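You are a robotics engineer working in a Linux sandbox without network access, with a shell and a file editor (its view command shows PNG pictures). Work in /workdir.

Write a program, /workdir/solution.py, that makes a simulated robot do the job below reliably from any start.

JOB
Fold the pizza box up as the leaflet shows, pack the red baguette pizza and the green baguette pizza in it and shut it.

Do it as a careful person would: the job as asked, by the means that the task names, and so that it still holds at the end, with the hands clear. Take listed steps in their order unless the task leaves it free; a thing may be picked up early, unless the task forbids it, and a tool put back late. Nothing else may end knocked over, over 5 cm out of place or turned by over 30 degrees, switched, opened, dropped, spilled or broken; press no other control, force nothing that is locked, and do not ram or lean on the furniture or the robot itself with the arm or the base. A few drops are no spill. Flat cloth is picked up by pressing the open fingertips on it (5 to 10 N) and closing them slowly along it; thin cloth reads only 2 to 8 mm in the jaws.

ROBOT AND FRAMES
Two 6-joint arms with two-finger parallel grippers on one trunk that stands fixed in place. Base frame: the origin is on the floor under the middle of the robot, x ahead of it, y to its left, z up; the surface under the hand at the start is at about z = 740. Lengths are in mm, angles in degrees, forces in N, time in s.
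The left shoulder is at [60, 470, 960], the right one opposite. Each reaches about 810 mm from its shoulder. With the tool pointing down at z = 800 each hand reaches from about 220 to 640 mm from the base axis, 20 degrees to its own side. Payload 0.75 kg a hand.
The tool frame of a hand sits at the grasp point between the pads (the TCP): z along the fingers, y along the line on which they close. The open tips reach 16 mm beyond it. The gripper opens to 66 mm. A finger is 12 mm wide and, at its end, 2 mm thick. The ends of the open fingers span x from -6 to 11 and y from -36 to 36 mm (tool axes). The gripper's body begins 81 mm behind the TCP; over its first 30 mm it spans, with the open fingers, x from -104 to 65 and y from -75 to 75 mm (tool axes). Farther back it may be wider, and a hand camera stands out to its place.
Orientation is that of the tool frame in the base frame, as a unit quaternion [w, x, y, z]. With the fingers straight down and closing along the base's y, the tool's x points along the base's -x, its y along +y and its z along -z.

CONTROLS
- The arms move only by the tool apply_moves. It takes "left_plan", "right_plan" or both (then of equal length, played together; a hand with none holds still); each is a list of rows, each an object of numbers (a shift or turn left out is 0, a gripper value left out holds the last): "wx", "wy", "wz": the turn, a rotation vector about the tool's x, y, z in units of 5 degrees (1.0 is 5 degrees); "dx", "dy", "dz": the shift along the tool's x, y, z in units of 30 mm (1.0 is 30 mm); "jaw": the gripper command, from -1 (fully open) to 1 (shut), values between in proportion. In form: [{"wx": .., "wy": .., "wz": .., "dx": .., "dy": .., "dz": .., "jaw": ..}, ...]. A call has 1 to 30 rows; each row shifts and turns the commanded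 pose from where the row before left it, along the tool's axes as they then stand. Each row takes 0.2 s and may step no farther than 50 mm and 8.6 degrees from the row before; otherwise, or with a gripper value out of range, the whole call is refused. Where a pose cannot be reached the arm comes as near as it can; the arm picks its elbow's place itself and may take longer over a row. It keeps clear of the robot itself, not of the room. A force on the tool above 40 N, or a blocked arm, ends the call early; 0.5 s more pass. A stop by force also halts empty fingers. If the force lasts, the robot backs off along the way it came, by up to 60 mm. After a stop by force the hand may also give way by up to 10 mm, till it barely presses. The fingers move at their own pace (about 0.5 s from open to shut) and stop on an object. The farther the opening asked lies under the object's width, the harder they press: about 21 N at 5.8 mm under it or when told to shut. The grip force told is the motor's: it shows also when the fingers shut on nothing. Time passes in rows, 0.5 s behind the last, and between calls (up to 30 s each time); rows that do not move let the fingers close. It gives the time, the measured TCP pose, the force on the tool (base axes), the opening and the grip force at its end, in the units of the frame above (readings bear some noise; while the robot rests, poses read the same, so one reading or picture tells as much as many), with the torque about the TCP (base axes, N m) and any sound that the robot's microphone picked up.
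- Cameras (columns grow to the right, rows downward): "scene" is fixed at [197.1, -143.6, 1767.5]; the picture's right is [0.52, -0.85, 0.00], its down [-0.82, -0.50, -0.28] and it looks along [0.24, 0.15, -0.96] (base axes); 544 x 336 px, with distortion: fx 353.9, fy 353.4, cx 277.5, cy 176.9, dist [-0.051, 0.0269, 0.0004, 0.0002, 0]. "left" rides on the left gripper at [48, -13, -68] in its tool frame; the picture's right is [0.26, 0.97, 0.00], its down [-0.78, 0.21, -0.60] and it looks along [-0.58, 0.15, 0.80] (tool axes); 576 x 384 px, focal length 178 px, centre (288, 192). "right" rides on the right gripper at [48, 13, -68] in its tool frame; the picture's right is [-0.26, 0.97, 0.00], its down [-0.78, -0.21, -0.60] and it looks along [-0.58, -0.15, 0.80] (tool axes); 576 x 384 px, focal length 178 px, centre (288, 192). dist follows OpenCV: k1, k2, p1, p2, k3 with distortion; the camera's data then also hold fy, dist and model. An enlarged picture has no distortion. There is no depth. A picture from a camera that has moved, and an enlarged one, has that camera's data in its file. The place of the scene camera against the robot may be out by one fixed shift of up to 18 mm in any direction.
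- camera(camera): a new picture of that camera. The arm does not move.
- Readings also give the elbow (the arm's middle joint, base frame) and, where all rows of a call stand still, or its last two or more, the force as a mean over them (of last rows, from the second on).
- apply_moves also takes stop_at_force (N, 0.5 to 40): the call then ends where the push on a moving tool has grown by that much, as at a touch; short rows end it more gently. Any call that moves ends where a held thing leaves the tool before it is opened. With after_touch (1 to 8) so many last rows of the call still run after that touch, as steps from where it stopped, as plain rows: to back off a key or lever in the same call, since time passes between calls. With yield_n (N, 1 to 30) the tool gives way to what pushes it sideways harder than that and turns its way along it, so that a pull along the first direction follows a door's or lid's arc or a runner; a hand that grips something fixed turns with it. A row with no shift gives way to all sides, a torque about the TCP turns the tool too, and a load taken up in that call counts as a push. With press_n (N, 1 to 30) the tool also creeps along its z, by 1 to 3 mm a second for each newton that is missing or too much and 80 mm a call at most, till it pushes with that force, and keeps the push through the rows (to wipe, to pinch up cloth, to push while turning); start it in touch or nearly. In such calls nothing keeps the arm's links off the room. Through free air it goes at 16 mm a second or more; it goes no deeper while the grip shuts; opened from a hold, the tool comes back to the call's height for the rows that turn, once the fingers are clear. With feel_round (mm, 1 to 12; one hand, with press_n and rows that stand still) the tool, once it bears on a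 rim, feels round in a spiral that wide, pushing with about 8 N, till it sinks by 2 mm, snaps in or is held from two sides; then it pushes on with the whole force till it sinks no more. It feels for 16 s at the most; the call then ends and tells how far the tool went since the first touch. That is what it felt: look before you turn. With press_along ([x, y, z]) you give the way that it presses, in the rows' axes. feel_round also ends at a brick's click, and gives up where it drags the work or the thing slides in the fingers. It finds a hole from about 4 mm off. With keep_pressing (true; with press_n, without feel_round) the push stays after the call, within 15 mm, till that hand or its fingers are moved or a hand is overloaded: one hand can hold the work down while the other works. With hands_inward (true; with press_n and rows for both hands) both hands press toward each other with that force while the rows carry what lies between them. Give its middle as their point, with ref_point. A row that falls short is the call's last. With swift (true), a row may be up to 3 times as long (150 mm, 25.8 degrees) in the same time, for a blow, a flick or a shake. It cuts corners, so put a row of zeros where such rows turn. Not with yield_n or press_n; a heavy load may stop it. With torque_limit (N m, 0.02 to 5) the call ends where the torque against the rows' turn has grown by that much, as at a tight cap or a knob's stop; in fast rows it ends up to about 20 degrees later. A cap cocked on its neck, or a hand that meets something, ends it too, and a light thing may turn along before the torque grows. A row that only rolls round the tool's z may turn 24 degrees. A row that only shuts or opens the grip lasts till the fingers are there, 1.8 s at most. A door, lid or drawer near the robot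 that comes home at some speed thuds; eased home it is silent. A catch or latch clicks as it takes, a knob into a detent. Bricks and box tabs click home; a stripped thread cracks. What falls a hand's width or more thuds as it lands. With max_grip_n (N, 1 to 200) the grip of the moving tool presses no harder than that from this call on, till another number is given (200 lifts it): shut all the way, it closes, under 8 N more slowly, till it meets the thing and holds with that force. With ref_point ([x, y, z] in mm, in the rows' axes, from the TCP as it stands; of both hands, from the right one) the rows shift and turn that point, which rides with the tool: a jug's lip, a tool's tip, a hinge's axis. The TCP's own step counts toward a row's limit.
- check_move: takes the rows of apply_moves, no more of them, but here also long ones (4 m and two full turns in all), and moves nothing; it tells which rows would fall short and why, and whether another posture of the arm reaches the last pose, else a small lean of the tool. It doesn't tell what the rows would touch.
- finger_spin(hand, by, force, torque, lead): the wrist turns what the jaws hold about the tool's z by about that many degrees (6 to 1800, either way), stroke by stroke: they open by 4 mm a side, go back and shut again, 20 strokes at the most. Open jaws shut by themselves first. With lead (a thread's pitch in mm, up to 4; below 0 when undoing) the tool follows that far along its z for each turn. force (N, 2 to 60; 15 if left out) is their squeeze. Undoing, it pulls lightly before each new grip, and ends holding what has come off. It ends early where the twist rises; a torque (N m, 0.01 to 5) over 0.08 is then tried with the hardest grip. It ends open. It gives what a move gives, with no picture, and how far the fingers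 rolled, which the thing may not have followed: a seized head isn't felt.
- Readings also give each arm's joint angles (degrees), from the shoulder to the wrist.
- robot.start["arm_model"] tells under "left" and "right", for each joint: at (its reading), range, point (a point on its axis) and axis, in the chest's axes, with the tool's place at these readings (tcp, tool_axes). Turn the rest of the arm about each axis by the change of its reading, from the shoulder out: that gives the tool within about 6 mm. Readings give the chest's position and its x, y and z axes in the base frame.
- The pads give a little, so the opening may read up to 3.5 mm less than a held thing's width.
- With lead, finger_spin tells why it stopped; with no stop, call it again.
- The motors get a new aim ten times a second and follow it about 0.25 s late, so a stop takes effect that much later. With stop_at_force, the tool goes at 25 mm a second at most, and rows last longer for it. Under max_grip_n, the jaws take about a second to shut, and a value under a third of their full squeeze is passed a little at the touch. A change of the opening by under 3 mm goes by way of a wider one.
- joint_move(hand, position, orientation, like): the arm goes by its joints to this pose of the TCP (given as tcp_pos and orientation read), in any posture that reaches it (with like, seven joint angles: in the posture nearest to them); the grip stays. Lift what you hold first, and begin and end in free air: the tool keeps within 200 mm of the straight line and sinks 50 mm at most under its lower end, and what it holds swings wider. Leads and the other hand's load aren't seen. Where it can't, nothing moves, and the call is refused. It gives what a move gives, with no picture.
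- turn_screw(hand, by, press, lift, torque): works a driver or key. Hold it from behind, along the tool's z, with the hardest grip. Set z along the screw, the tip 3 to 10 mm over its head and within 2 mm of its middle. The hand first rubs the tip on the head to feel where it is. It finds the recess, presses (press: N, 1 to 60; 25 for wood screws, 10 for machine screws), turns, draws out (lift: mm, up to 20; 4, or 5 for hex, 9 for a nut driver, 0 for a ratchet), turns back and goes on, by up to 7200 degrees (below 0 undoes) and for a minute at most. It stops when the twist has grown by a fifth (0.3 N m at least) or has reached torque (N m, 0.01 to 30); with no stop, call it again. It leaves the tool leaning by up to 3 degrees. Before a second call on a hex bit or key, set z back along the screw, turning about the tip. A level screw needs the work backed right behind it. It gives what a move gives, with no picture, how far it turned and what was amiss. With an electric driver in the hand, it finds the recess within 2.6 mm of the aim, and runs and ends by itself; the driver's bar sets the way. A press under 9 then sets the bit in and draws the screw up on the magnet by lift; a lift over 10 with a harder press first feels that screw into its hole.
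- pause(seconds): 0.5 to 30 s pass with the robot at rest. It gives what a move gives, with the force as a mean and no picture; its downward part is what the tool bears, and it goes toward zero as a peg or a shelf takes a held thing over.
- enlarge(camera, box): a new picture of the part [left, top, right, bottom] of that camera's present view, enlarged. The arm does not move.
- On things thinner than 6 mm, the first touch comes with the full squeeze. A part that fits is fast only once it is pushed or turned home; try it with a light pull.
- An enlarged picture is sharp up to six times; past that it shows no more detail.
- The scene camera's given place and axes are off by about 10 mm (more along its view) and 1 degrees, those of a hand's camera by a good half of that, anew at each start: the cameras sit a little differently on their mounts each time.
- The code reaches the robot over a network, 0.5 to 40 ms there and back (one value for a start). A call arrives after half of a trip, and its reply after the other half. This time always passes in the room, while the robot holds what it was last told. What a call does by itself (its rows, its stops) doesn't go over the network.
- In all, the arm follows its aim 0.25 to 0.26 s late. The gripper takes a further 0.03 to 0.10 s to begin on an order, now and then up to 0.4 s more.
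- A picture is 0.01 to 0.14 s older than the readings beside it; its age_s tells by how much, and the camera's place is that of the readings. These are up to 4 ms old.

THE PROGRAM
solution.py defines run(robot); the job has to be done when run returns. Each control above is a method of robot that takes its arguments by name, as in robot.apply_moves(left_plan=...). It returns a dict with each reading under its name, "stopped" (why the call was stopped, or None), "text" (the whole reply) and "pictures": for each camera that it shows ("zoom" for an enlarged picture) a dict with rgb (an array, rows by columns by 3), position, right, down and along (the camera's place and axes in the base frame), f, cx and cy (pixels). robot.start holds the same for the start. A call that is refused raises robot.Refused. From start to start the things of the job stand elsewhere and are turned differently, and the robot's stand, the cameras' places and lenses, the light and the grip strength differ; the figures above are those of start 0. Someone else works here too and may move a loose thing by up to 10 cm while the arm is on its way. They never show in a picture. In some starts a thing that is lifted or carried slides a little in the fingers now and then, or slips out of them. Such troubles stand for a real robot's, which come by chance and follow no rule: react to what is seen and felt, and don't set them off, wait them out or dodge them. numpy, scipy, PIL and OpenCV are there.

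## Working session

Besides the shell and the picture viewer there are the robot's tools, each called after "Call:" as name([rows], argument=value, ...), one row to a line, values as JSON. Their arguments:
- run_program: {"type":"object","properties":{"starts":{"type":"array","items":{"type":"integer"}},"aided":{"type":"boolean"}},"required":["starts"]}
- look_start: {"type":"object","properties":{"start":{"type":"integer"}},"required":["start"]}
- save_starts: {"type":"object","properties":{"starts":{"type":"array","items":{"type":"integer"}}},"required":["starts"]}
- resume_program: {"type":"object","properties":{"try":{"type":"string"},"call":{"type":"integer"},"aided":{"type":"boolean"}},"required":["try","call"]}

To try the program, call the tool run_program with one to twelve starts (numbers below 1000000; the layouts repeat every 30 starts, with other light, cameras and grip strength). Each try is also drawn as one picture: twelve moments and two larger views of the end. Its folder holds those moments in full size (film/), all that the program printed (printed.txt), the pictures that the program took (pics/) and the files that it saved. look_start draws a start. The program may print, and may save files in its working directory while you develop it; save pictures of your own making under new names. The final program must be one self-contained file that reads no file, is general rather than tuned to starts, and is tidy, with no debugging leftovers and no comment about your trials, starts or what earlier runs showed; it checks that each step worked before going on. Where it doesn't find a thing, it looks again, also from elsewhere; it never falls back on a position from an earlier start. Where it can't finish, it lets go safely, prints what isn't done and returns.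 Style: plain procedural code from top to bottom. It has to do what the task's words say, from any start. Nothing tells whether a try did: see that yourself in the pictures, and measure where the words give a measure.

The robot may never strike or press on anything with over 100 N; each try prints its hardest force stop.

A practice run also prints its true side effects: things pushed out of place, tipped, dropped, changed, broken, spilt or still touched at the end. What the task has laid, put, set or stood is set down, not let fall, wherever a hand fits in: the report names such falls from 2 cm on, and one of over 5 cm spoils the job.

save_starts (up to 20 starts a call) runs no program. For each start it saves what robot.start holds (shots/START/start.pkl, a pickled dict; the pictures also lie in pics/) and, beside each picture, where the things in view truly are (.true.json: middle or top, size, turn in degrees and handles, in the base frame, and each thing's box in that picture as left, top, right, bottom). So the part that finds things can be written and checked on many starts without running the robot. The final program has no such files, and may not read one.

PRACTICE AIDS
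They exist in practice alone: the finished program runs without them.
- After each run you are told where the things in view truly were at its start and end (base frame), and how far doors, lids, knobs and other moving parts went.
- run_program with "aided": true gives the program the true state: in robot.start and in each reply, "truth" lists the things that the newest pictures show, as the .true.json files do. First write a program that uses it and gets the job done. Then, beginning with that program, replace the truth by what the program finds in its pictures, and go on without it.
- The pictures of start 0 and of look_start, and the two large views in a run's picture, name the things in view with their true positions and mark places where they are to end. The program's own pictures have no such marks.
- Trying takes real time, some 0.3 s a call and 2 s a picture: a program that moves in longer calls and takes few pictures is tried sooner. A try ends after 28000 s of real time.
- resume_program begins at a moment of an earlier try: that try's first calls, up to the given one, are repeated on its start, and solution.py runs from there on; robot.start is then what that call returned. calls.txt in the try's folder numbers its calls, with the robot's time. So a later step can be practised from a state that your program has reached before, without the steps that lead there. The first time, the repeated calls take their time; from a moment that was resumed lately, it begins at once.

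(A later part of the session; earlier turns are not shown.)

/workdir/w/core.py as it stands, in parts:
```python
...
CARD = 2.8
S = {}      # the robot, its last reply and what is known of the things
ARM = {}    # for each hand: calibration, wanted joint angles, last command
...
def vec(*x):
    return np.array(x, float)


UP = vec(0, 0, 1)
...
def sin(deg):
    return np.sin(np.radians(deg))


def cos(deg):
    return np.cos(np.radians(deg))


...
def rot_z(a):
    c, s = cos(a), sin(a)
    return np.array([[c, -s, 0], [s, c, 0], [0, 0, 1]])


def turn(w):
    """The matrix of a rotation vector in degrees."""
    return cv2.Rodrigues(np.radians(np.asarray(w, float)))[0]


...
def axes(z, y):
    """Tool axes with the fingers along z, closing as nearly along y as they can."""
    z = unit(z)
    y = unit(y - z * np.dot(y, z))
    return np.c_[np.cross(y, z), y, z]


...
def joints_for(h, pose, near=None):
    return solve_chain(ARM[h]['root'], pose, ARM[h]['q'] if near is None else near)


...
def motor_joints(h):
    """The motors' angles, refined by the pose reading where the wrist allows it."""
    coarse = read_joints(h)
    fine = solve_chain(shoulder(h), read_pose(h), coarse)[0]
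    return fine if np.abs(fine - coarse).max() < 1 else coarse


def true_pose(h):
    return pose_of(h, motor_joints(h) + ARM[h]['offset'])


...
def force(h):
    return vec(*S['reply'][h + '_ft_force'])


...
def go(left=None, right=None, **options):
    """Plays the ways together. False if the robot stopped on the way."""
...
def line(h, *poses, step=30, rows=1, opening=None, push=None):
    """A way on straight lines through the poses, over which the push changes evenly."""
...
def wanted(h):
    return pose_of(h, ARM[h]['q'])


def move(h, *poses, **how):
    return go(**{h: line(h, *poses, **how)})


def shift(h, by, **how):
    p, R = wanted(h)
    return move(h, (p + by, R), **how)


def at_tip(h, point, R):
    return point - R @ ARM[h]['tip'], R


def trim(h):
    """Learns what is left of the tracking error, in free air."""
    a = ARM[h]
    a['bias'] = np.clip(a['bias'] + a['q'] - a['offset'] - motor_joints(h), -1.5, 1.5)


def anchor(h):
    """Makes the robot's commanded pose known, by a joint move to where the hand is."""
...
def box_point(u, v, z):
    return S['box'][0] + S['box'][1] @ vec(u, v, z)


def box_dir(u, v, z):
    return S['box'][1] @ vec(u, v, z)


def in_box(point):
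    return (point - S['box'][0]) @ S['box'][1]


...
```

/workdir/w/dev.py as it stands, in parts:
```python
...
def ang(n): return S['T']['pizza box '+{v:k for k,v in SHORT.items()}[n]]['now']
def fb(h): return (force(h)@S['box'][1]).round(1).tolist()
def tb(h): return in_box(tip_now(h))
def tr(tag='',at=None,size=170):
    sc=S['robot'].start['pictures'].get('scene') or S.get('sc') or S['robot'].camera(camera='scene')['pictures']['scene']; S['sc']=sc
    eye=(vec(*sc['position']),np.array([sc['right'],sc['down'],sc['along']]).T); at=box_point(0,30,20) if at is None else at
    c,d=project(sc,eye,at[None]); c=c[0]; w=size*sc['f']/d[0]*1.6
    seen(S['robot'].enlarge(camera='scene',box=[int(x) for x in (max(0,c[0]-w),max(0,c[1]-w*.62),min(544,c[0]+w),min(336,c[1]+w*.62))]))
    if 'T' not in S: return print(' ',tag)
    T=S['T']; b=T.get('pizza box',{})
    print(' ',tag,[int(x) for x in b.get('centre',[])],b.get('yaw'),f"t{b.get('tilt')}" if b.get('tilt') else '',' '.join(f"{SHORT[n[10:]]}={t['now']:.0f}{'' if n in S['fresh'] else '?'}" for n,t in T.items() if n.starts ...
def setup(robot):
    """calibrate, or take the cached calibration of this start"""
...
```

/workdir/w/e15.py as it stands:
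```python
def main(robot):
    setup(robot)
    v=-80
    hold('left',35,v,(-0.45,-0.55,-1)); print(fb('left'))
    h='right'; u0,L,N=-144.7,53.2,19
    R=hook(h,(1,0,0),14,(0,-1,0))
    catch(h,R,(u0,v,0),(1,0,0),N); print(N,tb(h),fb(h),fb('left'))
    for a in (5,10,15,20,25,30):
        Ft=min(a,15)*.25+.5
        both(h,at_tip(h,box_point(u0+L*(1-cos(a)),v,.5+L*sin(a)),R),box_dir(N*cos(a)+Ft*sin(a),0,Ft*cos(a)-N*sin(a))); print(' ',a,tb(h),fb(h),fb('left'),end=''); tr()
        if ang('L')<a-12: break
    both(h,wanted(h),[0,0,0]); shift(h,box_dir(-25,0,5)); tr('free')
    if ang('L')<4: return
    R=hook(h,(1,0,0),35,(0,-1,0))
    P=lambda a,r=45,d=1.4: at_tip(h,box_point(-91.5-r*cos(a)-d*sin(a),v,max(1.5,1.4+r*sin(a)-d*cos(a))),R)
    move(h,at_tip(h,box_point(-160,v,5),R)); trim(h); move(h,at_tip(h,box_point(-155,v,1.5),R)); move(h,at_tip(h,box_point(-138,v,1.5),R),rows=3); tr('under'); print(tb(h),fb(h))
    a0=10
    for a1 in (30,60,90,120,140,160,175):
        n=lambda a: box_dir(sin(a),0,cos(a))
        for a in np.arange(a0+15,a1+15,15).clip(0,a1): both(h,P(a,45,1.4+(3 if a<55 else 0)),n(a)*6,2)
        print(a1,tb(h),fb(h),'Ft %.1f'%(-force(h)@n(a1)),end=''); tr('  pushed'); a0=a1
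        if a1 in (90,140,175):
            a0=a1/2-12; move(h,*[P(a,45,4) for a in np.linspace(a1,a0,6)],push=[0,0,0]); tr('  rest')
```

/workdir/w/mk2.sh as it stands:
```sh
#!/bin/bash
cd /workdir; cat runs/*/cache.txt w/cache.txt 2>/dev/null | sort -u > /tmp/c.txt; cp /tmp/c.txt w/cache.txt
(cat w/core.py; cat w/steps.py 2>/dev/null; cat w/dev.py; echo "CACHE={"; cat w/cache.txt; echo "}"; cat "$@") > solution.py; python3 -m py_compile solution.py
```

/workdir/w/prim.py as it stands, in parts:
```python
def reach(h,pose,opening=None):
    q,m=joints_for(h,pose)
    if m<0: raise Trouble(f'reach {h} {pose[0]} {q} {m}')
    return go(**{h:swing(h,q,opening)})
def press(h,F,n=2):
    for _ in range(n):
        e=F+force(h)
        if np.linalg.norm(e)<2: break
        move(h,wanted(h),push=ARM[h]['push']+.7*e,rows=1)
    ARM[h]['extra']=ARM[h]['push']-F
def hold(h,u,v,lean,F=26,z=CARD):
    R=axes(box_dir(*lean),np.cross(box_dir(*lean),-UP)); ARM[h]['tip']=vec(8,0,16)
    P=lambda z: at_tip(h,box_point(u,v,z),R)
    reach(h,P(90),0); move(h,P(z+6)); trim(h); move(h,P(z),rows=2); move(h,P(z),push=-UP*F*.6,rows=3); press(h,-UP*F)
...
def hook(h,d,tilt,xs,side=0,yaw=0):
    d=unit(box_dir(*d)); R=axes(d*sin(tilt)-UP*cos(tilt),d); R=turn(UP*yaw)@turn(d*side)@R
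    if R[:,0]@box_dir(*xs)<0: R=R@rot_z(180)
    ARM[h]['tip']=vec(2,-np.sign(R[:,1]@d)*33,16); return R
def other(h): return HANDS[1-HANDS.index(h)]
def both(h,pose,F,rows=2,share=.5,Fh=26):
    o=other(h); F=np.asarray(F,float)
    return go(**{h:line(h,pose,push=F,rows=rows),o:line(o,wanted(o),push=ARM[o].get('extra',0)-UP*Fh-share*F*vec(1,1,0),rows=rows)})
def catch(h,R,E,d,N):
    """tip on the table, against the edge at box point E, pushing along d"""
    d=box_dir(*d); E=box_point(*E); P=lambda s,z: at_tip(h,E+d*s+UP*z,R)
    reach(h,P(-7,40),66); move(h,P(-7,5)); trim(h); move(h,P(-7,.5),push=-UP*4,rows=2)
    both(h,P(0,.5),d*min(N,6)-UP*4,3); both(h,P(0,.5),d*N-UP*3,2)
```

Call:
run_program(starts=[23], aided=true)

```text
start 23: the program ran to its end; ended at 29 s after 27 calls; force stops 0; side effects: pizza box is still touched; picture: runs/031_start23/film.png
truly, at the start (base frame, mm): pizza box middle [368.0, 83.0, 741.0], turned 25.0 degrees; red baguette pizza middle [487.0, -228.0, 761.0], turned 124.0 degrees; pizza box inside top [367.0, 84.0, 743.0], turned 25.0 degrees; green baguette pizza middle [522.0, -286.0, 761.0], turned 119.0 degrees; pizza box back wall middle [316.0, 194.0, 741.0], turned to -0.0 degrees (shut 90.0, open 0.0); pizza box left side middle [261.0, 32.0, 741.0], turned to 0.0 degrees (shut 90.0, open 0.0); pizza box left back ear middle [209.0, 143.0, 741.0], turned to 0.0 degrees (shut 90.0, open 0.0); serving board middle [505.0, -257.0, 746.0], turned 121.0 degrees; pizza box right side middle [475.0, 133.0, 741.0], turned to 0.0 degrees (shut 90.0, open 0.0); pizza box right back ear middle [423.0, 244.0, 741.0], turned to 0.0 degrees (shut 90.0, open 0.0); pizza box front wall middle [421.0,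 -29.0, 741.0], turned to -0.0 degrees (shut 90.0, open 0.0); pizza box lid middle [266.0, 301.0, 741.0], turned to -0.0 degrees (shut 90.0, open 0.0); pizza box left front ear middle [314.0, -78.0, 741.0], turned to -0.0 degrees (shut 90.0, open 0.0); pizza box wall top middle [433.0, -56.0, 741.0], turned to -0.0 degrees (shut 90.0, open 0.0); pizza box inner wall middle [446.0, -83.0, 741.0], turned to -0.0 degrees (shut 90.0, open 0.0); pizza box left lid wing middle [166.0, 258.0, 741.0], turned to 0.0 degrees (shut 90.0, open 0.0)
truly, at the end (base frame, mm): pizza box middle [369.0, 81.0, 741.0], turned 25.0 degrees; red baguette pizza middle [487.0, -228.0, 761.0], turned 124.0 degrees; pizza box inside top [369.0, 83.0, 743.0], turned 25.0 degrees; green baguette pizza middle [522.0, -286.0, 761.0], turned 119.0 degrees; pizza box front wall middle [422.0, -30.0, 741.0], turned to 0.0 degrees (shut 90.0, open 0.0); pizza box left front ear middle [315.0, -80.0, 742.0], turned to 0.0 degrees (shut 90.0, open 0.0); pizza box wall top middle [434.0, -57.0, 742.0], turned to -0.0 degrees (shut 90.0, open 0.0); pizza box left side middle [262.0, 31.0, 741.0], turned to -0.0 degrees (shut 90.0, open 0.0); pizza box right front ear middle [528.0, 21.0, 741.0], turned to 0.0 degrees (shut 90.0, open 0.0); pizza box inner wall middle [447.0, -84.0, 742.0], turned to -0.0 degrees (shut 90.0, open 0.0); pizza box right side middle [476.0, 132.0, 741.0], turned to 0.0 degrees (shut 90.0, open 0.0); pizza box left back ear middle [210.0, 142.0, 742.0], turned to -0.0 degrees (shut 90.0, open 0.0); pizza box back wall middle [317.0, 193.0, 742.0], turned to 0.0 degrees (shut 90.0, open 0.0); pizza box right back ear middle [424.0, 243.0, 742.0], turned to 0.0 degrees (shut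 90.0, open 0.0); serving board middle [505.0, -257.0, 746.0], turned 121.0 degrees; pizza box leaflet middle [725.0, 110.0, 873.0], turned -86.0 degrees
truly, parts that move: pizza box back wall turns from 90 (shut) to 0 (open) degrees: -0 at the start, -0 to -0 on the way, 0 at the end; pizza box left side turns from 90 (shut) to 0 (open) degrees: 0 at the start, 0 to 11.1 on the way, -0 at the end; pizza box left back ear turns from 90 (shut) to 0 (open) degrees: 0 at the start, 0 to 0 on the way, -0 at the end; pizza box right side turns from 90 (shut) to 0 (open) degrees: 0 at the start, 0 to 0 on the way, 0 at the end; pizza box right back ear turns from 90 (shut) to 0 (open) degrees: 0 at the start, 0 to 0 on the way, 0 at the end; pizza box front wall turns from 90 (shut) to 0 (open) degrees: -0 at the start, -0 to -0 on the way, 0 at the end; pizza box lid turns from 90 (shut) to 0 (open) degrees: -0 at the start, -0 to -0 on the way, -0 at the end; pizza box left front ear turns from 90 (shut) to 0 (open) degrees: -0 at the start, -0 to -0 on the way, 0 at the end
[2.4, -0.0, 27.3]
19 [-144.2  -80.8    1.8] [-23.1, -3.1, 7.2] [10.0, 4.3, 26.2]
  5 [-143.9  -81.1    2.5] [-19.8, -1.2, -1.8] [12.1, 2.3, 28.7]   [369, 81, 741] 25.0  L=1
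  10 [-143.7  -81.     2.7] [-18.6, 0.7, -3.2] [11.6, 1.7, 27.4]   [369, 81, 741] 25.0  L=1
  15 [-143.7  -81.     6.6] [-19.1, 0.5, -1.2] [11.5, -0.0, 26.8]   [369, 81, 741] 25.0  L=5
  20 [-143.4  -81.1   10. ] [-18.1, 0.9, -3.0] [11.3, 3.2, 26.6]   [369, 81, 741] 25.0  L=9
  25 [-142.9  -81.1   11.8] [-17.8, 0.9, -2.5] [10.4, 1.8, 26.5]   [369, 81, 741] 25.0  L=11
  free [369, 81, 741] 25.0
```

```bash
cd /workdir; python3 - <<'E'
s=open('w/e15.py').read()
a=s.index("    for a in (5,10"); b=s.index("    both(h,wanted(h),[0,0,0])")
s=s[:a]+"""    a=0; Ft=2
    for i in range(9):
        b=a+4; Ft=Ft+1
        both(h,at_tip(h,box_point(u0+L*(1-cos(b)),v,.5+L*sin(b)),R),box_dir(N*cos(a)+Ft*sin(a),0,Ft*cos(a)-N*sin(a)))
        t=tb(h); a=np.degrees(np.arctan2(t[2]-1,-91.5-t[0])); f=-force(h)@S['box'][1]
        print(' ',round(a),t,fb(h),'Ft %.1f N %.1f'%(f[0]*sin(a)+f[2]*cos(a),f[0]*cos(a)-f[2]*sin(a)),end=''); tr()
        if ang('L')<a-8 or a>32: break
"""+s[b:]
open('w/e15.py','w').write(s)
E
w/mk2.sh w/prim.py w/e15.py; python3 w/dry.py 23 | head -1
```

```text
23 | calls | 23 | t | 24.7 | ok
```

Call:
run_program(starts=[23], aided=true)

```text
start 23: the program ran to its end; ended at 33 s after 35 calls; force stops 0; side effects: pizza box is still touched; picture: runs/032_start23/film.png
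truly, at the start (base frame, mm): pizza box middle [368.0, 83.0, 741.0], turned 25.0 degrees; red baguette pizza middle [487.0, -228.0, 761.0], turned 124.0 degrees; pizza box inside top [367.0, 84.0, 743.0], turned 25.0 degrees; green baguette pizza middle [522.0, -286.0, 761.0], turned 119.0 degrees; pizza box back wall middle [316.0, 194.0, 741.0], turned to -0.0 degrees (shut 90.0, open 0.0); pizza box left side middle [261.0, 32.0, 741.0], turned to 0.0 degrees (shut 90.0, open 0.0); pizza box left back ear middle [209.0, 143.0, 741.0], turned to 0.0 degrees (shut 90.0, open 0.0); serving board middle [505.0, -257.0, 746.0], turned 121.0 degrees; pizza box right side middle [475.0, 133.0, 741.0], turned to 0.0 degrees (shut 90.0, open 0.0); pizza box right back ear middle [423.0, 244.0, 741.0], turned to 0.0 degrees (shut 90.0, open 0.0); pizza box front wall middle [421.0, -29.0, 741.0], turned to -0.0 degrees (shut 90.0, open 0.0); pizza box lid middle [266.0, 301.0, 741.0], turned to -0.0 degrees (shut 90.0, open 0.0); pizza box left front ear middle [314.0, -78.0, 741.0], turned to -0.0 degrees (shut 90.0, open 0.0); pizza box wall top middle [433.0, -56.0, 741.0], turned to -0.0 degrees (shut 90.0, open 0.0); pizza box inner wall middle [446.0, -83.0, 741.0], turned to -0.0 degrees (shut 90.0, open 0.0); pizza box left lid wing middle [166.0, 258.0, 741.0], turned to 0.0 degrees (shut 90.0, open 0.0)
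truly, at the end (base frame, mm): pizza box middle [371.0, 82.0, 741.0], turned 25.0 degrees; red baguette pizza middle [487.0, -228.0, 761.0], turned 124.0 degrees; pizza box inside top [371.0, 84.0, 743.0], turned 25.0 degrees; green baguette pizza middle [522.0, -286.0, 761.0], turned 119.0 degrees; pizza box front wall middle [423.0, -30.0, 741.0], turned to 0.0 degrees (shut 90.0, open 0.0); pizza box left front ear middle [315.0, -78.0, 743.0], turned to 0.0 degrees (shut 90.0, open 0.0); pizza box wall top middle [435.0, -57.0, 742.0], turned to -0.0 degrees (shut 90.0, open 0.0); pizza box left side middle [264.0, 33.0, 743.0], turned to 3.0 degrees (shut 90.0, open 0.0); pizza box right front ear middle [530.0, 20.0, 742.0], turned to 0.0 degrees (shut 90.0, open 0.0); pizza box inner wall middle [448.0, -83.0, 742.0], turned to -0.0 degrees (shut 90.0, open 0.0); pizza box right side middle [479.0, 132.0, 741.0], turned to 0.0 degrees (shut 90.0, open 0.0); pizza box back wall middle [320.0, 194.0, 742.0], turned to 0.0 degrees (shut 90.0, open 0.0); pizza box left back ear middle [213.0, 145.0, 743.0], turned to -0.0 degrees (shut 90.0, open 0.0); pizza box right back ear middle [427.0, 243.0, 742.0], turned to 0.0 degrees (shut 90.0, open 0.0); serving board middle [505.0, -257.0, 746.0], turned 121.0 degrees; pizza box leaflet middle [725.0, 110.0, 873.0], turned -86.0 degrees
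truly, parts that move: pizza box back wall turns from 90 (shut) to 0 (open) degrees: -0 at the start, -0 to -0 on the way, 0 at the end; pizza box left side turns from 90 (shut) to 0 (open) degrees: 0 at the start, 0 to 18.6 on the way, 3 at the end; pizza box left back ear turns from 90 (shut) to 0 (open) degrees: 0 at the start, 0 to 0 on the way, -0 at the end; pizza box right side turns from 90 (shut) to 0 (open) degrees: 0 at the start, 0 to 0 on the way, 0 at the end; pizza box right back ear turns from 90 (shut) to 0 (open) degrees: 0 at the start, 0 to 0 on the way, 0 at the end; pizza box front wall turns from 90 (shut) to 0 (open) degrees: -0 at the start, -0 to -0 on the way, 0 at the end; pizza box lid turns from 90 (shut) to 0 (open) degrees: -0 at the start, -0 to -0 on the way, -0 at the end; pizza box left front ear turns from 90 (shut) to 0 (open) degrees: -0 at the start, -0 to -0 on the way, 0 at the end
[0.5, -2.2, 28.2]
19 [-144.4  -81.9    1.8] [-21.6, -2.3, 3.9] [9.1, 4.7, 26.3]
  2 [-143.9  -82.     2.7] [-21.1, -1.8, -2.6] Ft 3.3 N 21.0   [369, 81, 741] 25.0  L=1
  2 [-143.7  -81.9    2.9] [-20.3, -0.3, -2.8] Ft 3.5 N 20.2   [370, 81, 741] 25.0  L=1
  3 [-143.8  -81.9    3.3] [-20.9, -2.2, -2.8] Ft 3.7 N 20.7   [370, 81, 741] 25.0  L=2
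  4 [-144.   -81.7    4.8] [-19.7, -1.1, -2.4] Ft 3.8 N 19.5   [370, 81, 741] 25.0  L=3
  5 [-143.3  -81.4    5.8] [-21.5, -1.7, -2.7] Ft 4.7 N 21.2   [370, 81, 741] 25.0  L=4
  7 [-143.1  -81.2    7.3] [-21.9, -2.5, -2.3] Ft 4.9 N 21.5   [370, 81, 741] 25.0  L=6
  9 [-142.8  -81.2    9.3] [-21.0, -3.3, -2.6] Ft 5.9 N 20.3   [370, 81, 741] 25.0  L=8
  13 [-141.1  -80.    12.7] [-23.8, -1.7, -2.0] Ft 7.4 N 22.8   [371, 82, 741] 25.0  L=12
  20 [-139.5  -79.8   18.5] [-22.0, -2.1, -1.5] Ft 9.0 N 20.2   [371, 82, 741] 25.0  L=19
  free [371, 82, 741] 25.0  L=3
```

```bash
cd /workdir; sed -i 's/a=0; Ft=2/a=0; Ft=6/; s/b=a+4; Ft=Ft+1/b=a+5; Ft=Ft+.8/; s/range(9)/range(12)/' w/e15.py; w/mk2.sh w/prim.py w/e15.py
```

```text
(no output)
```

Call:
run_program(starts=[23], aided=true)

```text
start 23: the program ran to its end; ended at 61 s after 73 calls; force stops 0; side effects: pizza box is still touched; picture: runs/033_start23/film.png
truly, at the start (base frame, mm): pizza box middle [368.0, 83.0, 741.0], turned 25.0 degrees; red baguette pizza middle [487.0, -228.0, 761.0], turned 124.0 degrees; pizza box inside top [367.0, 84.0, 743.0], turned 25.0 degrees; green baguette pizza middle [522.0, -286.0, 761.0], turned 119.0 degrees; pizza box back wall middle [316.0, 194.0, 741.0], turned to -0.0 degrees (shut 90.0, open 0.0); pizza box left side middle [261.0, 32.0, 741.0], turned to 0.0 degrees (shut 90.0, open 0.0); pizza box left back ear middle [209.0, 143.0, 741.0], turned to 0.0 degrees (shut 90.0, open 0.0); serving board middle [505.0, -257.0, 746.0], turned 121.0 degrees; pizza box right side middle [475.0, 133.0, 741.0], turned to 0.0 degrees (shut 90.0, open 0.0); pizza box right back ear middle [423.0, 244.0, 741.0], turned to 0.0 degrees (shut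 90.0, open 0.0); pizza box front wall middle [421.0, -29.0, 741.0], turned to -0.0 degrees (shut 90.0, open 0.0); pizza box lid middle [266.0, 301.0, 741.0], turned to -0.0 degrees (shut 90.0, open 0.0); pizza box left front ear middle [314.0, -78.0, 741.0], turned to -0.0 degrees (shut 90.0, open 0.0); pizza box wall top middle [433.0, -56.0, 741.0], turned to -0.0 degrees (shut 90.0, open 0.0); pizza box inner wall middle [446.0, -83.0, 741.0], turned to -0.0 degrees (shut 90.0, open 0.0); pizza box left lid wing middle [166.0, 258.0, 741.0], turned to 0.0 degrees (shut 90.0, open 0.0)
truly, at the end (base frame, mm): pizza box middle [370.0, 83.0, 741.0], turned 24.0 degrees; red baguette pizza middle [487.0, -228.0, 761.0], turned 124.0 degrees; pizza box inside top [370.0, 85.0, 743.0], turned 24.0 degrees; green baguette pizza middle [522.0, -286.0, 761.0], turned 119.0 degrees; pizza box front wall middle [421.0, -29.0, 742.0], turned to 0.0 degrees (shut 90.0, open 0.0); pizza box left front ear middle [317.0, -76.0, 756.0], turned to 0.0 degrees (shut 90.0, open 0.0); pizza box wall top middle [434.0, -56.0, 742.0], turned to -0.0 degrees (shut 90.0, open 0.0); pizza box right front ear middle [529.0, 20.0, 742.0], turned to 0.0 degrees (shut 90.0, open 0.0); pizza box left side middle [267.0, 36.0, 756.0], turned to 32.6 degrees (shut 90.0, open 0.0); pizza box right side middle [478.0, 132.0, 741.0], turned to 0.0 degrees (shut 90.0, open 0.0); pizza box inner wall middle [446.0, -83.0, 742.0], turned to -0.0 degrees (shut 90.0, open 0.0); pizza box back wall middle [320.0, 195.0, 742.0], turned to 0.0 degrees (shut 90.0, open 0.0); pizza box left back ear middle [216.0, 148.0, 756.0], turned to -0.0 degrees (shut 90.0, open 0.0); pizza box right back ear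 middle [427.0, 243.0, 742.0], turned to 0.0 degrees (shut 90.0, open 0.0); serving board middle [505.0, -257.0, 746.0], turned 121.0 degrees; pizza box leaflet middle [725.0, 110.0, 873.0], turned -86.0 degrees
truly, parts that move: pizza box back wall turns from 90 (shut) to 0 (open) degrees: -0 at the start, -0 to -0 on the way, 0 at the end; pizza box left side turns from 90 (shut) to 0 (open) degrees: 0 at the start, 0 to 32.6 on the way, 32.6 at the end; pizza box left back ear turns from 90 (shut) to 0 (open) degrees: 0 at the start, 0 to 0 on the way, -0 at the end; pizza box right side turns from 90 (shut) to 0 (open) degrees: 0 at the start, 0 to 0 on the way, 0 at the end; pizza box right back ear turns from 90 (shut) to 0 (open) degrees: 0 at the start, 0 to 0 on the way, 0 at the end; pizza box front wall turns from 90 (shut) to 0 (open) degrees: -0 at the start, -0 to -0 on the way, 0 at the end; pizza box lid turns from 90 (shut) to 0 (open) degrees: -0 at the start, -0 to -0 on the way, -0 at the end; pizza box left front ear turns from 90 (shut) to 0 (open) degrees: -0 at the start, -0 to 0.1 on the way, 0 at the end
[-1.2, 1.3, 26.0]
19 [-144.4  -81.1    1.8] [-20.0, -2.2, 10.7] [11.9, -1.1, 23.7]
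  1 [-144.3  -81.3    2. ] [-20.6, -0.8, -3.8] Ft 4.2 N 20.6   [369, 81, 741] 25.0  
  3 [-144.1  -81.3    3.4] [-21.2, -1.3, -2.8] Ft 3.7 N 21.1   [369, 82, 741] 25.0  L=2
  4 [-143.8  -80.9    4.9] [-21.1, -1.9, -2.5] Ft 4.1 N 20.8   [369, 82, 741] 25.0  L=3
  6 [-143.6  -80.9    6.4] [-23.6, -2.9, -2.6] Ft 5.0 N 23.2   [369, 82, 741] 25.0  L=5
  9 [-143.1  -80.5    8.8] [-23.0, -3.2, -1.9] Ft 5.3 N 22.4   [370, 82, 741] 25.0  L=8
  12 [-142.   -79.5   11.9] [-22.9, -0.9, -2.1] Ft 6.9 N 21.9   [370, 83, 741] 25.0  L=11
  18 [-140.6  -78.8   16.7] [-22.3, -2.0, -0.8] Ft 7.6 N 21.0   [371, 83, 741] 24.0  L=16
  30 [-136.5  -79.1   26.6] [-24.6, -3.5, 3.0] Ft 9.6 N 22.9   [371, 83, 741] 24.0  L=28
  94 [ -87.8 -101.7   55.1] [-1.8, -3.2, 0.1] Ft 1.8 N -0.0   [371, 83, 741] 24.0  L=33
  free [371, 83, 741] 24.0  L=33
   TEXT right hand out of reach, approached as far as the arm can: row 3 (row 3: the arm would meet the robot's body; short by 16.0 mm and 4.0 degrees)
   TEXT right hand out of reach, approached as far as the arm can: row 1 (row 1: the arm would meet the robot's body; short by 14.0 mm and 3.0 degrees)
  under [371, 83, 741] 24.0  L=33
[-148.6  -77.5   22.7] [-1.4, -1.6, 0.5]
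30 [-129.3  -78.8   42.6] [-1.0, -0.4, -1.1] Ft 1.4    pushed [371, 83, 741] 24.0  L=33
60 [-103.3  -82.1   64.3] [0.2, -0.7, -0.5] Ft 0.0    pushed [371, 83, 741] 24.0  L=33
90 [-83.4 -87.2  61.1] [-2.2, -1.9, 0.4] Ft 2.2    pushed [371, 83, 741] 24.0  L=33
    rest [371, 83, 741] 24.0  L=33
120 [-66.8 -86.3  47.3] [-2.1, -1.5, 0.2] Ft 2.0    pushed [371, 83, 741] 24.0  L=33
140 [-60.1 -86.2  32.7] [-2.8, -1.2, 0.0] Ft 1.8    pushed [371, 83, 741] 24.0  L=33
    rest [371, 83, 741] 24.0  L=33
160 [-58.1 -85.2  16.4] [-2.7, -1.2, 0.7] Ft 1.6    pushed [370, 83, 741] 24.0  L=33
175 [-58.2 -84.7   5.1] [-3.4, -3.0, 3.5] Ft 3.8    pushed [370, 83, 741] 24.0  L=33
    rest [370, 83, 741] 24.0  L=33
```

```bash
cd /workdir
cat > w/e16.py <<'E'
def main(robot):
    setup(robot)
    v=70; s=1; h='left'; o='right'; name='R'
    hold(o,-35,v,(0.6,0.5,-1)); print(fb(o))
    L,N=53.2,18
    R=hook(h,(-s,0,0),14,(0,1,0))
    catch(h,R,(s*144.7,v,0),(-s,0,0),N); print(N,tb(h),fb(h),fb(o))
    a=0; Fz=5
    for i in range(12):
        b=a+6
        both(h,at_tip(h,box_point(s*(91.5+L*cos(b)),v,.5+L*sin(b)),R),box_dir(-s*N,0,Fz))
        t=tb(h); a0=a; a=np.degrees(np.arctan2(t[2]-1,s*t[0]-91.5)); f=-force(h)@S['box'][1]; f[0]*=-s
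        print(' ',round(a),t,fb(h),'Fz',Fz,'Ft %.1f N %.1f'%(f[0]*sin(a)+f[2]*cos(a),f[0]*cos(a)-f[2]*sin(a)),end=''); tr()
        Fz+=.3*(4-(a-a0))
        if ang(name)<a-8 or a>21: break
    both(h,wanted(h),[0,0,0]); shift(h,box_dir(s*25,0,5)); tr('free')
    if ang(name)<4: return
    R=hook(h,(-s,0,0),32,(0,1,0))
    P=lambda a,r=45,d=1.4: at_tip(h,box_point(s*(91.5+r*cos(a)+d*sin(a)),v,max(1.5,1.4+r*sin(a)-d*cos(a))),R)
    move(h,at_tip(h,box_point(s*160,v,5),R)); trim(h); move(h,at_tip(h,box_point(s*155,v,1),R)); move(h,at_tip(h,box_point(s*138,v,1),R),rows=3); tr('under'); print(tb(h),fb(h))
    a0=10
    for a1 in (30,60,90,105,120,135,150,165,175):
        n=lambda a: box_dir(-s*sin(a),0,cos(a))
        for a in np.arange(a0+15,a1+15,15).clip(0,a1): both(h,P(a,48,1.4+(3 if a<55 else 0)),n(a)*(4+a/12),2)
        print(a1,tb(h),fb(h),'Ft %.1f'%(-force(h)@n(a1)),end=''); tr('  pushed'); a0=a1
        if a1 in (90,135,175):
            a0=a1/2-12; go(left=line(h,*[P(a,48,4) for a in np.linspace(a1,a0,6)],push=[0,0,0]),right=line(o,wanted(o),push=ARM[o]['extra']-26*UP,rows=3)); tr('  rest')
E
w/mk2.sh w/prim.py w/e16.py; python3 w/dry.py 23 | head -1
```

```text
23 | calls | 21 | t | 22.8 | ok
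```

Call:
run_program(starts=[23], aided=true)

```text
start 23: the program ran to its end; ended at 57 s after 68 calls; force stops 0; side effects: pizza box is still touched; picture: runs/034_start23/film.png
truly, at the start (base frame, mm): pizza box middle [368.0, 83.0, 741.0], turned 25.0 degrees; red baguette pizza middle [487.0, -228.0, 761.0], turned 124.0 degrees; pizza box inside top [367.0, 84.0, 743.0], turned 25.0 degrees; green baguette pizza middle [522.0, -286.0, 761.0], turned 119.0 degrees; pizza box back wall middle [316.0, 194.0, 741.0], turned to -0.0 degrees (shut 90.0, open 0.0); pizza box left side middle [261.0, 32.0, 741.0], turned to 0.0 degrees (shut 90.0, open 0.0); pizza box left back ear middle [209.0, 143.0, 741.0], turned to 0.0 degrees (shut 90.0, open 0.0); serving board middle [505.0, -257.0, 746.0], turned 121.0 degrees; pizza box right side middle [475.0, 133.0, 741.0], turned to 0.0 degrees (shut 90.0, open 0.0); pizza box right back ear middle [423.0, 244.0, 741.0], turned to 0.0 degrees (shut 90.0, open 0.0); pizza box front wall middle [421.0, -29.0, 741.0], turned to -0.0 degrees (shut 90.0, open 0.0); pizza box lid middle [266.0, 301.0, 741.0], turned to -0.0 degrees (shut 90.0, open 0.0); pizza box left front ear middle [314.0, -78.0, 741.0], turned to -0.0 degrees (shut 90.0, open 0.0); pizza box wall top middle [433.0, -56.0, 741.0], turned to -0.0 degrees (shut 90.0, open 0.0); pizza box inner wall middle [446.0, -83.0, 741.0], turned to -0.0 degrees (shut 90.0, open 0.0); pizza box left lid wing middle [166.0, 258.0, 741.0], turned to 0.0 degrees (shut 90.0, open 0.0)
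truly, at the end (base frame, mm): pizza box middle [368.0, 83.0, 741.0], turned 25.0 degrees; red baguette pizza middle [487.0, -228.0, 761.0], turned 124.0 degrees; pizza box inside top [368.0, 84.0, 743.0], turned 25.0 degrees; green baguette pizza middle [522.0, -286.0, 761.0], turned 119.0 degrees; pizza box back wall middle [316.0, 194.0, 741.0], turned to 0.2 degrees (shut 90.0, open 0.0); pizza box right back ear middle [415.0, 240.0, 761.0], turned to -0.1 degrees (shut 90.0, open 0.0); pizza box right side middle [467.0, 129.0, 761.0], turned to 48.2 degrees (shut 90.0, open 0.0); pizza box left back ear middle [210.0, 144.0, 742.0], turned to 0.3 degrees (shut 90.0, open 0.0); pizza box left side middle [261.0, 32.0, 742.0], turned to 0.1 degrees (shut 90.0, open 0.0); pizza box lid middle [266.0, 301.0, 742.0], turned to -0.2 degrees (shut 90.0, open 0.0); pizza box left lid wing middle [167.0, 258.0, 742.0], turned to 0.0 degrees (shut 90.0, open 0.0); pizza box right lid wing middle [362.0, 350.0, 742.0], turned to -0.0 degrees (shut 90.0, open 0.0); pizza box right front ear middle [519.0, 18.0, 761.0], turned to -0.0 degrees (shut 90.0, open 0.0); pizza box front wall middle [421.0, -29.0, 742.0], turned to -0.0 degrees (shut 90.0, open 0.0); pizza box left front ear middle [314.0, -78.0, 742.0], turned to -0.0 degrees (shut 90.0, open 0.0); pizza box wall top middle [433.0, -56.0, 742.0], turned to -0.0 degrees (shut 90.0, open 0.0)
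truly, parts that move: pizza box back wall turns from 90 (shut) to 0 (open) degrees: -0 at the start, -0 to 0.2 on the way, 0.2 at the end; pizza box left side turns from 90 (shut) to 0 (open) degrees: 0 at the start, 0 to 0.1 on the way, 0.1 at the end; pizza box left back ear turns from 90 (shut) to 0 (open) degrees: 0 at the start, 0 to 0.3 on the way, 0.3 at the end; pizza box right side turns from 90 (shut) to 0 (open) degrees: 0 at the start, 0 to 121.9 on the way, 48.2 at the end; pizza box right back ear turns from 90 (shut) to 0 (open) degrees: 0 at the start, -0.1 to 0.1 on the way, -0.1 at the end; pizza box front wall turns from 90 (shut) to 0 (open) degrees: -0 at the start, -0 to -0 on the way, -0 at the end; pizza box lid turns from 90 (shut) to 0 (open) degrees: -0 at the start, -0.2 to -0 on the way, -0.2 at the end; pizza box left front ear turns from 90 (shut) to 0 (open) degrees: -0 at the start, -0 to -0 on the way, -0 at the end
[1.4, 0.6, 24.5]
18 [144.4  71.1   1.2] [18.7, 2.5, 2.8] [-10.8, -3.7, 32.4]
  4 [144.3  71.1   4.8] [19.5, 0.5, -1.8] Fz 5 Ft 3.2 N 19.4   [368, 83, 741] 25.0  R=4
  9 [143.6  71.    9.7] [18.7, 0.0, -2.8] Fz 4.9648306922616685 Ft 5.8 N 18.0   [368, 83, 741] 25.0  R=9
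  15 [143.   70.8  14.4] [18.7, -1.6, -2.5] Fz 4.566479059096907 Ft 7.1 N 17.4   [368, 83, 741] 25.0  R=14
  19 [141.6  71.   18.5] [17.6, -1.0, -2.3] Fz 4.22809549405909 Ft 8.0 N 15.9   [368, 83, 741] 25.0  R=19
  26 [139.2  71.   24.5] [18.8, -0.1, 0.4] Fz 4.035338065592112 Ft 7.9 N 17.0   [368, 83, 741] 25.0  R=26
  free [368, 83, 741] 25.0  R=7
  under [368, 83, 741] 25.0  R=7
[147.2  72.4   2.1] [5.1, -1.9, 0.9]
30 [136.3  71.7  18.5] [5.6, -1.6, -5.0] Ft 7.2    pushed [368, 83, 741] 25.0  R=26
60 [113.3  70.5  41.8] [7.6, 0.4, -0.9] Ft 7.0    pushed [368, 83, 741] 25.0  R=64
90 [70.7 65.8 44.1] [7.0, -2.2, -2.2] Ft 7.0    pushed [368, 83, 741] 25.0  R=118
    rest [368, 83, 741] 25.0  R=58
105 [42.7 62.2 41.8] [2.2, -1.9, -0.7] Ft 1.9    pushed [368, 83, 741] 25.0  R=75
120 [31.2 64.8 34.4] [1.0, -3.0, -0.3] Ft 0.7    pushed [368, 83, 741] 25.0  R=64
135 [25.5 68.2 25.2] [1.9, -2.4, -1.3] Ft 0.4    pushed [368, 83, 741] 25.0  R=64
    rest [368, 83, 741] 25.0  R=48
150 [23.6 72.  11.1] [0.2, -0.8, 0.8] Ft 0.8    pushed [368, 83, 741] 25.0  R=48
165 [24.3 73.6  3.9] [-0.1, 1.9, 13.9] Ft 13.4    pushed [368, 83, 741] 25.0  R=48
175 [24.9 73.5  3.4] [-4.1, 5.7, 23.2] Ft 22.8    pushed [368, 83, 741] 25.0  R=48
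    rest [368, 83, 741] 25.0  R=48
```

```bash
cd /workdir
cat >> w/prim.py <<'E'
def follow(h,poses,pushes,per=2,rows=2,gain=.7,show=None,share=.5):
    """through the poses with feedback after each call"""
    o=other(h); a=ARM[h]
    for i in range(0,len(poses),per):
        way=[]; q0,p0=a['q'],a['push']
        for pose,F in zip(poses[i:i+per],pushes[i:i+per]):
            w=line(h,pose,push=F,rows=rows); way+=w; a['q'],a['push']=w[-1][0],w[-1][2]
        a['q'],a['push']=q0,p0; ways={h:way}
        if np.linalg.norm(ARM[o]['push'])>5 and share is not None: ways[o]=line(o,wanted(o),push=ARM[o]['extra']-26*UP-share*vec(*F)*vec(1,1,0),rows=len(way))
        if not go(**ways): return False
        e=in_box(wanted(h)[0]+wanted(h)[1]@a['tip'])-tb(h)
        a['bias']=np.clip(a['bias']+gain*(a['q']-a['offset']-motor_joints(h)),-3,3)
        if show is not None: print('  ',show,tb(h),'e',e,fb(h),end=''); tr()
    return True
def side_up(h,s,v,top=175,show=None):
    L,N=53.2,18; name='LR'[s>0]; o=other(h)
    R=hook(h,(-s,0,0),14,(0,s,0))
    catch(h,R,(s*144.7,v,0),(-s,0,0),N)
    a=0; Fz=5
    for i in range(12):
        b=a+6
        both(h,at_tip(h,box_point(s*(91.5+L*cos(b)),v,.5+L*sin(b)),R),box_dir(-s*N,0,Fz))
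        t=tb(h); a0=a; a=np.degrees(np.arctan2(t[2]-1,s*t[0]-91.5)); print(round(a),end=' ')
        Fz+=.3*(4-(a-a0))
        if a>22: break
    both(h,wanted(h),[0,0,0]); shift(h,box_dir(s*20,0,5)); tr('free')
    R=hook(h,(-s,0,0),30 if s>0 else 22,(0,s,0))
    P=lambda a,r=45,d=1.4: at_tip(h,box_point(s*(91.5+r*cos(a)+d*sin(a)),v,max(1.5,1.4+r*sin(a)-d*cos(a))),R)
    move(h,at_tip(h,box_point(s*153,v,6),R)); trim(h); move(h,at_tip(h,box_point(s*150,v,2),R)); move(h,at_tip(h,box_point(s*141,v,2),R),rows=2,push=box_dir(-s*2,0,0)); print('under',tb(h),fb(h))
    b=ARM[h]['bias'].copy(); A=list(np.arange(15,top+1,10.)); n=lambda a: box_dir(-s*sin(a),0,cos(a))
    follow(h,[P(a,np.interp(a,(30,110),(48,41)),np.interp(a,(40,70),(5,1.4))) for a in A],[n(a)*np.interp(a,(15,110),(5,8.5)) for a in A],show=show)
    move(h,*[P(a,41,6) for a in np.linspace(top,75,6)],push=[0,0,0]); ARM[h]['bias']=b; shift(h,box_dir(s*10,0,60)); tr('rest')
E
cat > w/e17.py <<'E'
def main(robot):
    setup(robot)
    hold('right',-45,70,(0.6,0.5,-1))
    side_up('left',1,70,175,'')
E
w/mk2.sh w/prim.py w/e17.py; python3 w/dry.py 23 | head -1
```

```text
23 | calls | 46 | t | 42.3 | ok
```

Call:
run_program(starts=[23], aided=true)

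```text
start 23: the program ran to its end; ended at 45 s after 46 calls; force stops 0; side effects: pizza box is still touched; picture: runs/035_start23/film.png
truly, at the start (base frame, mm): pizza box middle [368.0, 83.0, 741.0], turned 25.0 degrees; red baguette pizza middle [487.0, -228.0, 761.0], turned 124.0 degrees; pizza box inside top [367.0, 84.0, 743.0], turned 25.0 degrees; green baguette pizza middle [522.0, -286.0, 761.0], turned 119.0 degrees; pizza box back wall middle [316.0, 194.0, 741.0], turned to -0.0 degrees (shut 90.0, open 0.0); pizza box left side middle [261.0, 32.0, 741.0], turned to 0.0 degrees (shut 90.0, open 0.0); pizza box left back ear middle [209.0, 143.0, 741.0], turned to 0.0 degrees (shut 90.0, open 0.0); serving board middle [505.0, -257.0, 746.0], turned 121.0 degrees; pizza box right side middle [475.0, 133.0, 741.0], turned to 0.0 degrees (shut 90.0, open 0.0); pizza box right back ear middle [423.0, 244.0, 741.0], turned to 0.0 degrees (shut 90.0, open 0.0); pizza box front wall middle [421.0, -29.0, 741.0], turned to -0.0 degrees (shut 90.0, open 0.0); pizza box lid middle [266.0, 301.0, 741.0], turned to -0.0 degrees (shut 90.0, open 0.0); pizza box left front ear middle [314.0, -78.0, 741.0], turned to -0.0 degrees (shut 90.0, open 0.0); pizza box wall top middle [433.0, -56.0, 741.0], turned to -0.0 degrees (shut 90.0, open 0.0); pizza box inner wall middle [446.0, -83.0, 741.0], turned to -0.0 degrees (shut 90.0, open 0.0); pizza box left lid wing middle [166.0, 258.0, 741.0], turned to 0.0 degrees (shut 90.0, open 0.0)
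truly, at the end (base frame, mm): pizza box middle [368.0, 82.0, 741.0], turned 25.0 degrees; red baguette pizza middle [487.0, -228.0, 761.0], turned 124.0 degrees; pizza box inside top [367.0, 84.0, 743.0], turned 25.0 degrees; green baguette pizza middle [522.0, -286.0, 761.0], turned 119.0 degrees; pizza box back wall middle [316.0, 194.0, 742.0], turned to 0.3 degrees (shut 90.0, open 0.0); pizza box left back ear middle [209.0, 143.0, 742.0], turned to 0.3 degrees (shut 90.0, open 0.0); pizza box left side middle [261.0, 32.0, 742.0], turned to 0.2 degrees (shut 90.0, open 0.0); pizza box right back ear middle [420.0, 236.0, 766.0], turned to -37.4 degrees (shut 90.0, open 0.0); pizza box right side middle [453.0, 123.0, 768.0], turned to 83.8 degrees (shut 90.0, open 0.0); pizza box lid middle [265.0, 301.0, 742.0], turned to -0.3 degrees (shut 90.0, open 0.0); pizza box left lid wing middle [166.0, 258.0, 742.0], turned to 0.0 degrees (shut 90.0, open 0.0); pizza box front wall middle [420.0, -29.0, 742.0], turned to -0.0 degrees (shut 90.0, open 0.0); pizza box left front ear middle [313.0, -79.0, 742.0], turned to -0.0 degrees (shut 90.0, open 0.0); pizza box right front ear middle [519.0, 25.0, 766.0], turned to -37.4 degrees (shut 90.0, open 0.0); pizza box right lid wing middle [362.0, 350.0, 742.0], turned to -0.0 degrees (shut 90.0, open 0.0); pizza box wall top middle [433.0, -56.0, 742.0], turned to -0.0 degrees (shut 90.0, open 0.0)
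truly, parts that move: pizza box back wall turns from 90 (shut) to 0 (open) degrees: -0 at the start, -0 to 0.3 on the way, 0.3 at the end; pizza box left side turns from 90 (shut) to 0 (open) degrees: 0 at the start, 0 to 0.2 on the way, 0.2 at the end; pizza box left back ear turns from 90 (shut) to 0 (open) degrees: 0 at the start, 0 to 0.3 on the way, 0.3 at the end; pizza box right side turns from 90 (shut) to 0 (open) degrees: 0 at the start, 0 to 161.4 on the way, 83.8 at the end; pizza box right back ear turns from 90 (shut) to 0 (open) degrees: 0 at the start, -77.4 to 0.1 on the way, -37.4 at the end; pizza box front wall turns from 90 (shut) to 0 (open) degrees: -0 at the start, -0 to -0 on the way, -0 at the end; pizza box lid turns from 90 (shut) to 0 (open) degrees: -0 at the start, -0.3 to -0 on the way, -0.3 at the end; pizza box left front ear turns from 90 (shut) to 0 (open) degrees: -0 at the start, -0 to -0 on the way, -0 at the end
   TEXT right hand out of reach, approached as far as the arm can: row 1 (row 1: the arm would meet the robot's body; short by 4.0 mm and 0.0 degrees)
4 10 15 20 28   free [368, 82, 741] 25.0  R=7
under [144.3  71.6   2.1] [4.9, -2.8, 1.0]
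    [138.1  71.4  13.6] e [-1.  -1.4  3.5] [5.7, -2.6, -3.8]   [368, 82, 741] 25.0  R=20
    [129.9  71.8  28.6] e [-2.3 -1.8  2.7] [6.3, -1.2, -3.9]   [368, 82, 741] 25.0  R=39
    [112.9  71.   42.7] e [-0.6 -1.  -1.5] [8.3, -0.8, -0.2]   [368, 82, 741] 25.0  R=64
    [86.3 67.9 44.5] e [10.3  2.1 -0.2] [6.6, -0.8, -0.7]   [368, 82, 741] 25.0  R=98
    [72.8 67.3 39.9] e [9.3 2.7 1.8] [6.0, -2.2, 0.7]   [368, 82, 741] 25.0  R=118
    [65.7 67.3 35.7] e [3.4 2.7 0.1] [3.9, -4.4, 2.5]   [368, 82, 741] 25.0  R=129
    [61.2 67.6 30.9] e [-2.5  2.4 -4.8] [2.8, -3.0, 10.8]   [368, 82, 741] 25.0  R=138 RB=-5 RF=-6
    [57.9 67.6 25.4] e [ -5.6   2.4 -12. ] [0.1, 0.9, 26.5]   [368, 82, 741] 25.0  R=148 RB=-28 RF=-28
    [53.6 67.7 16.1] e [-2.8  2.3 -9.8] [-3.0, 4.2, 31.9]   [368, 82, 741] 25.0  R=161 RB=-77 RF=-78
  rest [368, 82, 741] 25.0  R=84 RB=-37 RF=-37
```

```bash
cd /workdir
cat >> w/prim.py <<'E'
def crease(h,C,d,L,top=135,xs=None,show=True,lift=50,G=15,P=9,F=27,b=4):
    C=box_point(*C); d=box_dir(*d); ax=np.cross(d,UP)   # turning about ax lifts d
    R0=axes(-UP,d)
    if abs(joints_for(h,(C,R0),np.zeros(6))[0][5])>90: R0=R0@rot_z(180)
    sA=np.sign(R0[:,1]@d); a=ARM[h]
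    def pose(t,o,b=b,z=CARD):
        a['tip']=vec(1.5,-sA*(o/2+1.1),16); return at_tip(h,C-d*(b+1.1)+UP*z,turn(ax*t)@R0)
    def rep(tag):
        if show: print(tag,tb(h),fb(h),S['reply'][h+'_opening'],S['reply'][h+'_finger_force'],'tilt %.1f'%np.degrees(np.arcsin(true_pose(h)[1][:,1]@UP*sA)),end=''); tr()
    o=min(66,L+b+7); t0=-2.1
    reach(h,pose(t0,o,z=80),o); move(h,pose(t0,o,z=9)); trim(h); move(h,pose(t0,o),rows=2); move(h,pose(t0,o),push=-UP*F*.6,rows=3); press(h,-UP*F); rep('landed')
    E=a['extra']; o=L+b
    go(**{h:line(h,pose(t0,o),push=E-UP*F-d*P,opening=0,rows=5)},max_grip_n=G); rep('grip')
    for t in (10,20,35,lift):
        move(h,pose(t,o),rows=2); rep(t)
    go(**{h:line(h,pose(lift,66),push=E-UP*F,opening=66,rows=3)},max_grip_n=200); move(h,pose(t0,66)); rep('open')
    for os in ((58,50,42),(34,26,18),(10,0)):
        way=[]; q0,p0=a['q'],a['push']
        for o in os:
            w=line(h,pose(t0,max(o,3),b=min(b,1.5+o/10)),opening=o,push=E-UP*F-d*(4 if o>12 else 0),rows=1); way+=w; a['q'],a['push']=w[-1][0],w[-1][2]
        a['q'],a['push']=q0,p0; go(**{h:way}); rep(o)
    a['tip']=vec(1.5,0,16)
    Q=lambda t,r=10: at_tip(h,C+UP*1.4+turn(ax*t)@UP*r,turn(ax*t)@R0)
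    move(h,Q(0,3),push=[0,0,0],rows=3); move(h,Q(0),opening=20,rows=2); move(h,Q(0),opening=0,rows=3); rep('regrip')
    for t in (25,top-84):
        move(h,Q(t/2+12),Q(t),push=-UP*5); rep(t)
    move(h,Q(25),Q(0),Q(-12),push=[0,0,0]); move(h,Q(-12),opening=30,rows=2); move(h,Q(-12,80)); rep('done')
E
cat > w/e18.py <<'E'
def main(robot):
    setup(robot)
    crease('left',(91.5,20,0),(1,0,0),53.2)
E
w/mk2.sh w/prim.py w/e18.py; python3 w/dry.py 23 | head -1
```

```text
23 | calls | 41 | t | 34.3 | ok
```

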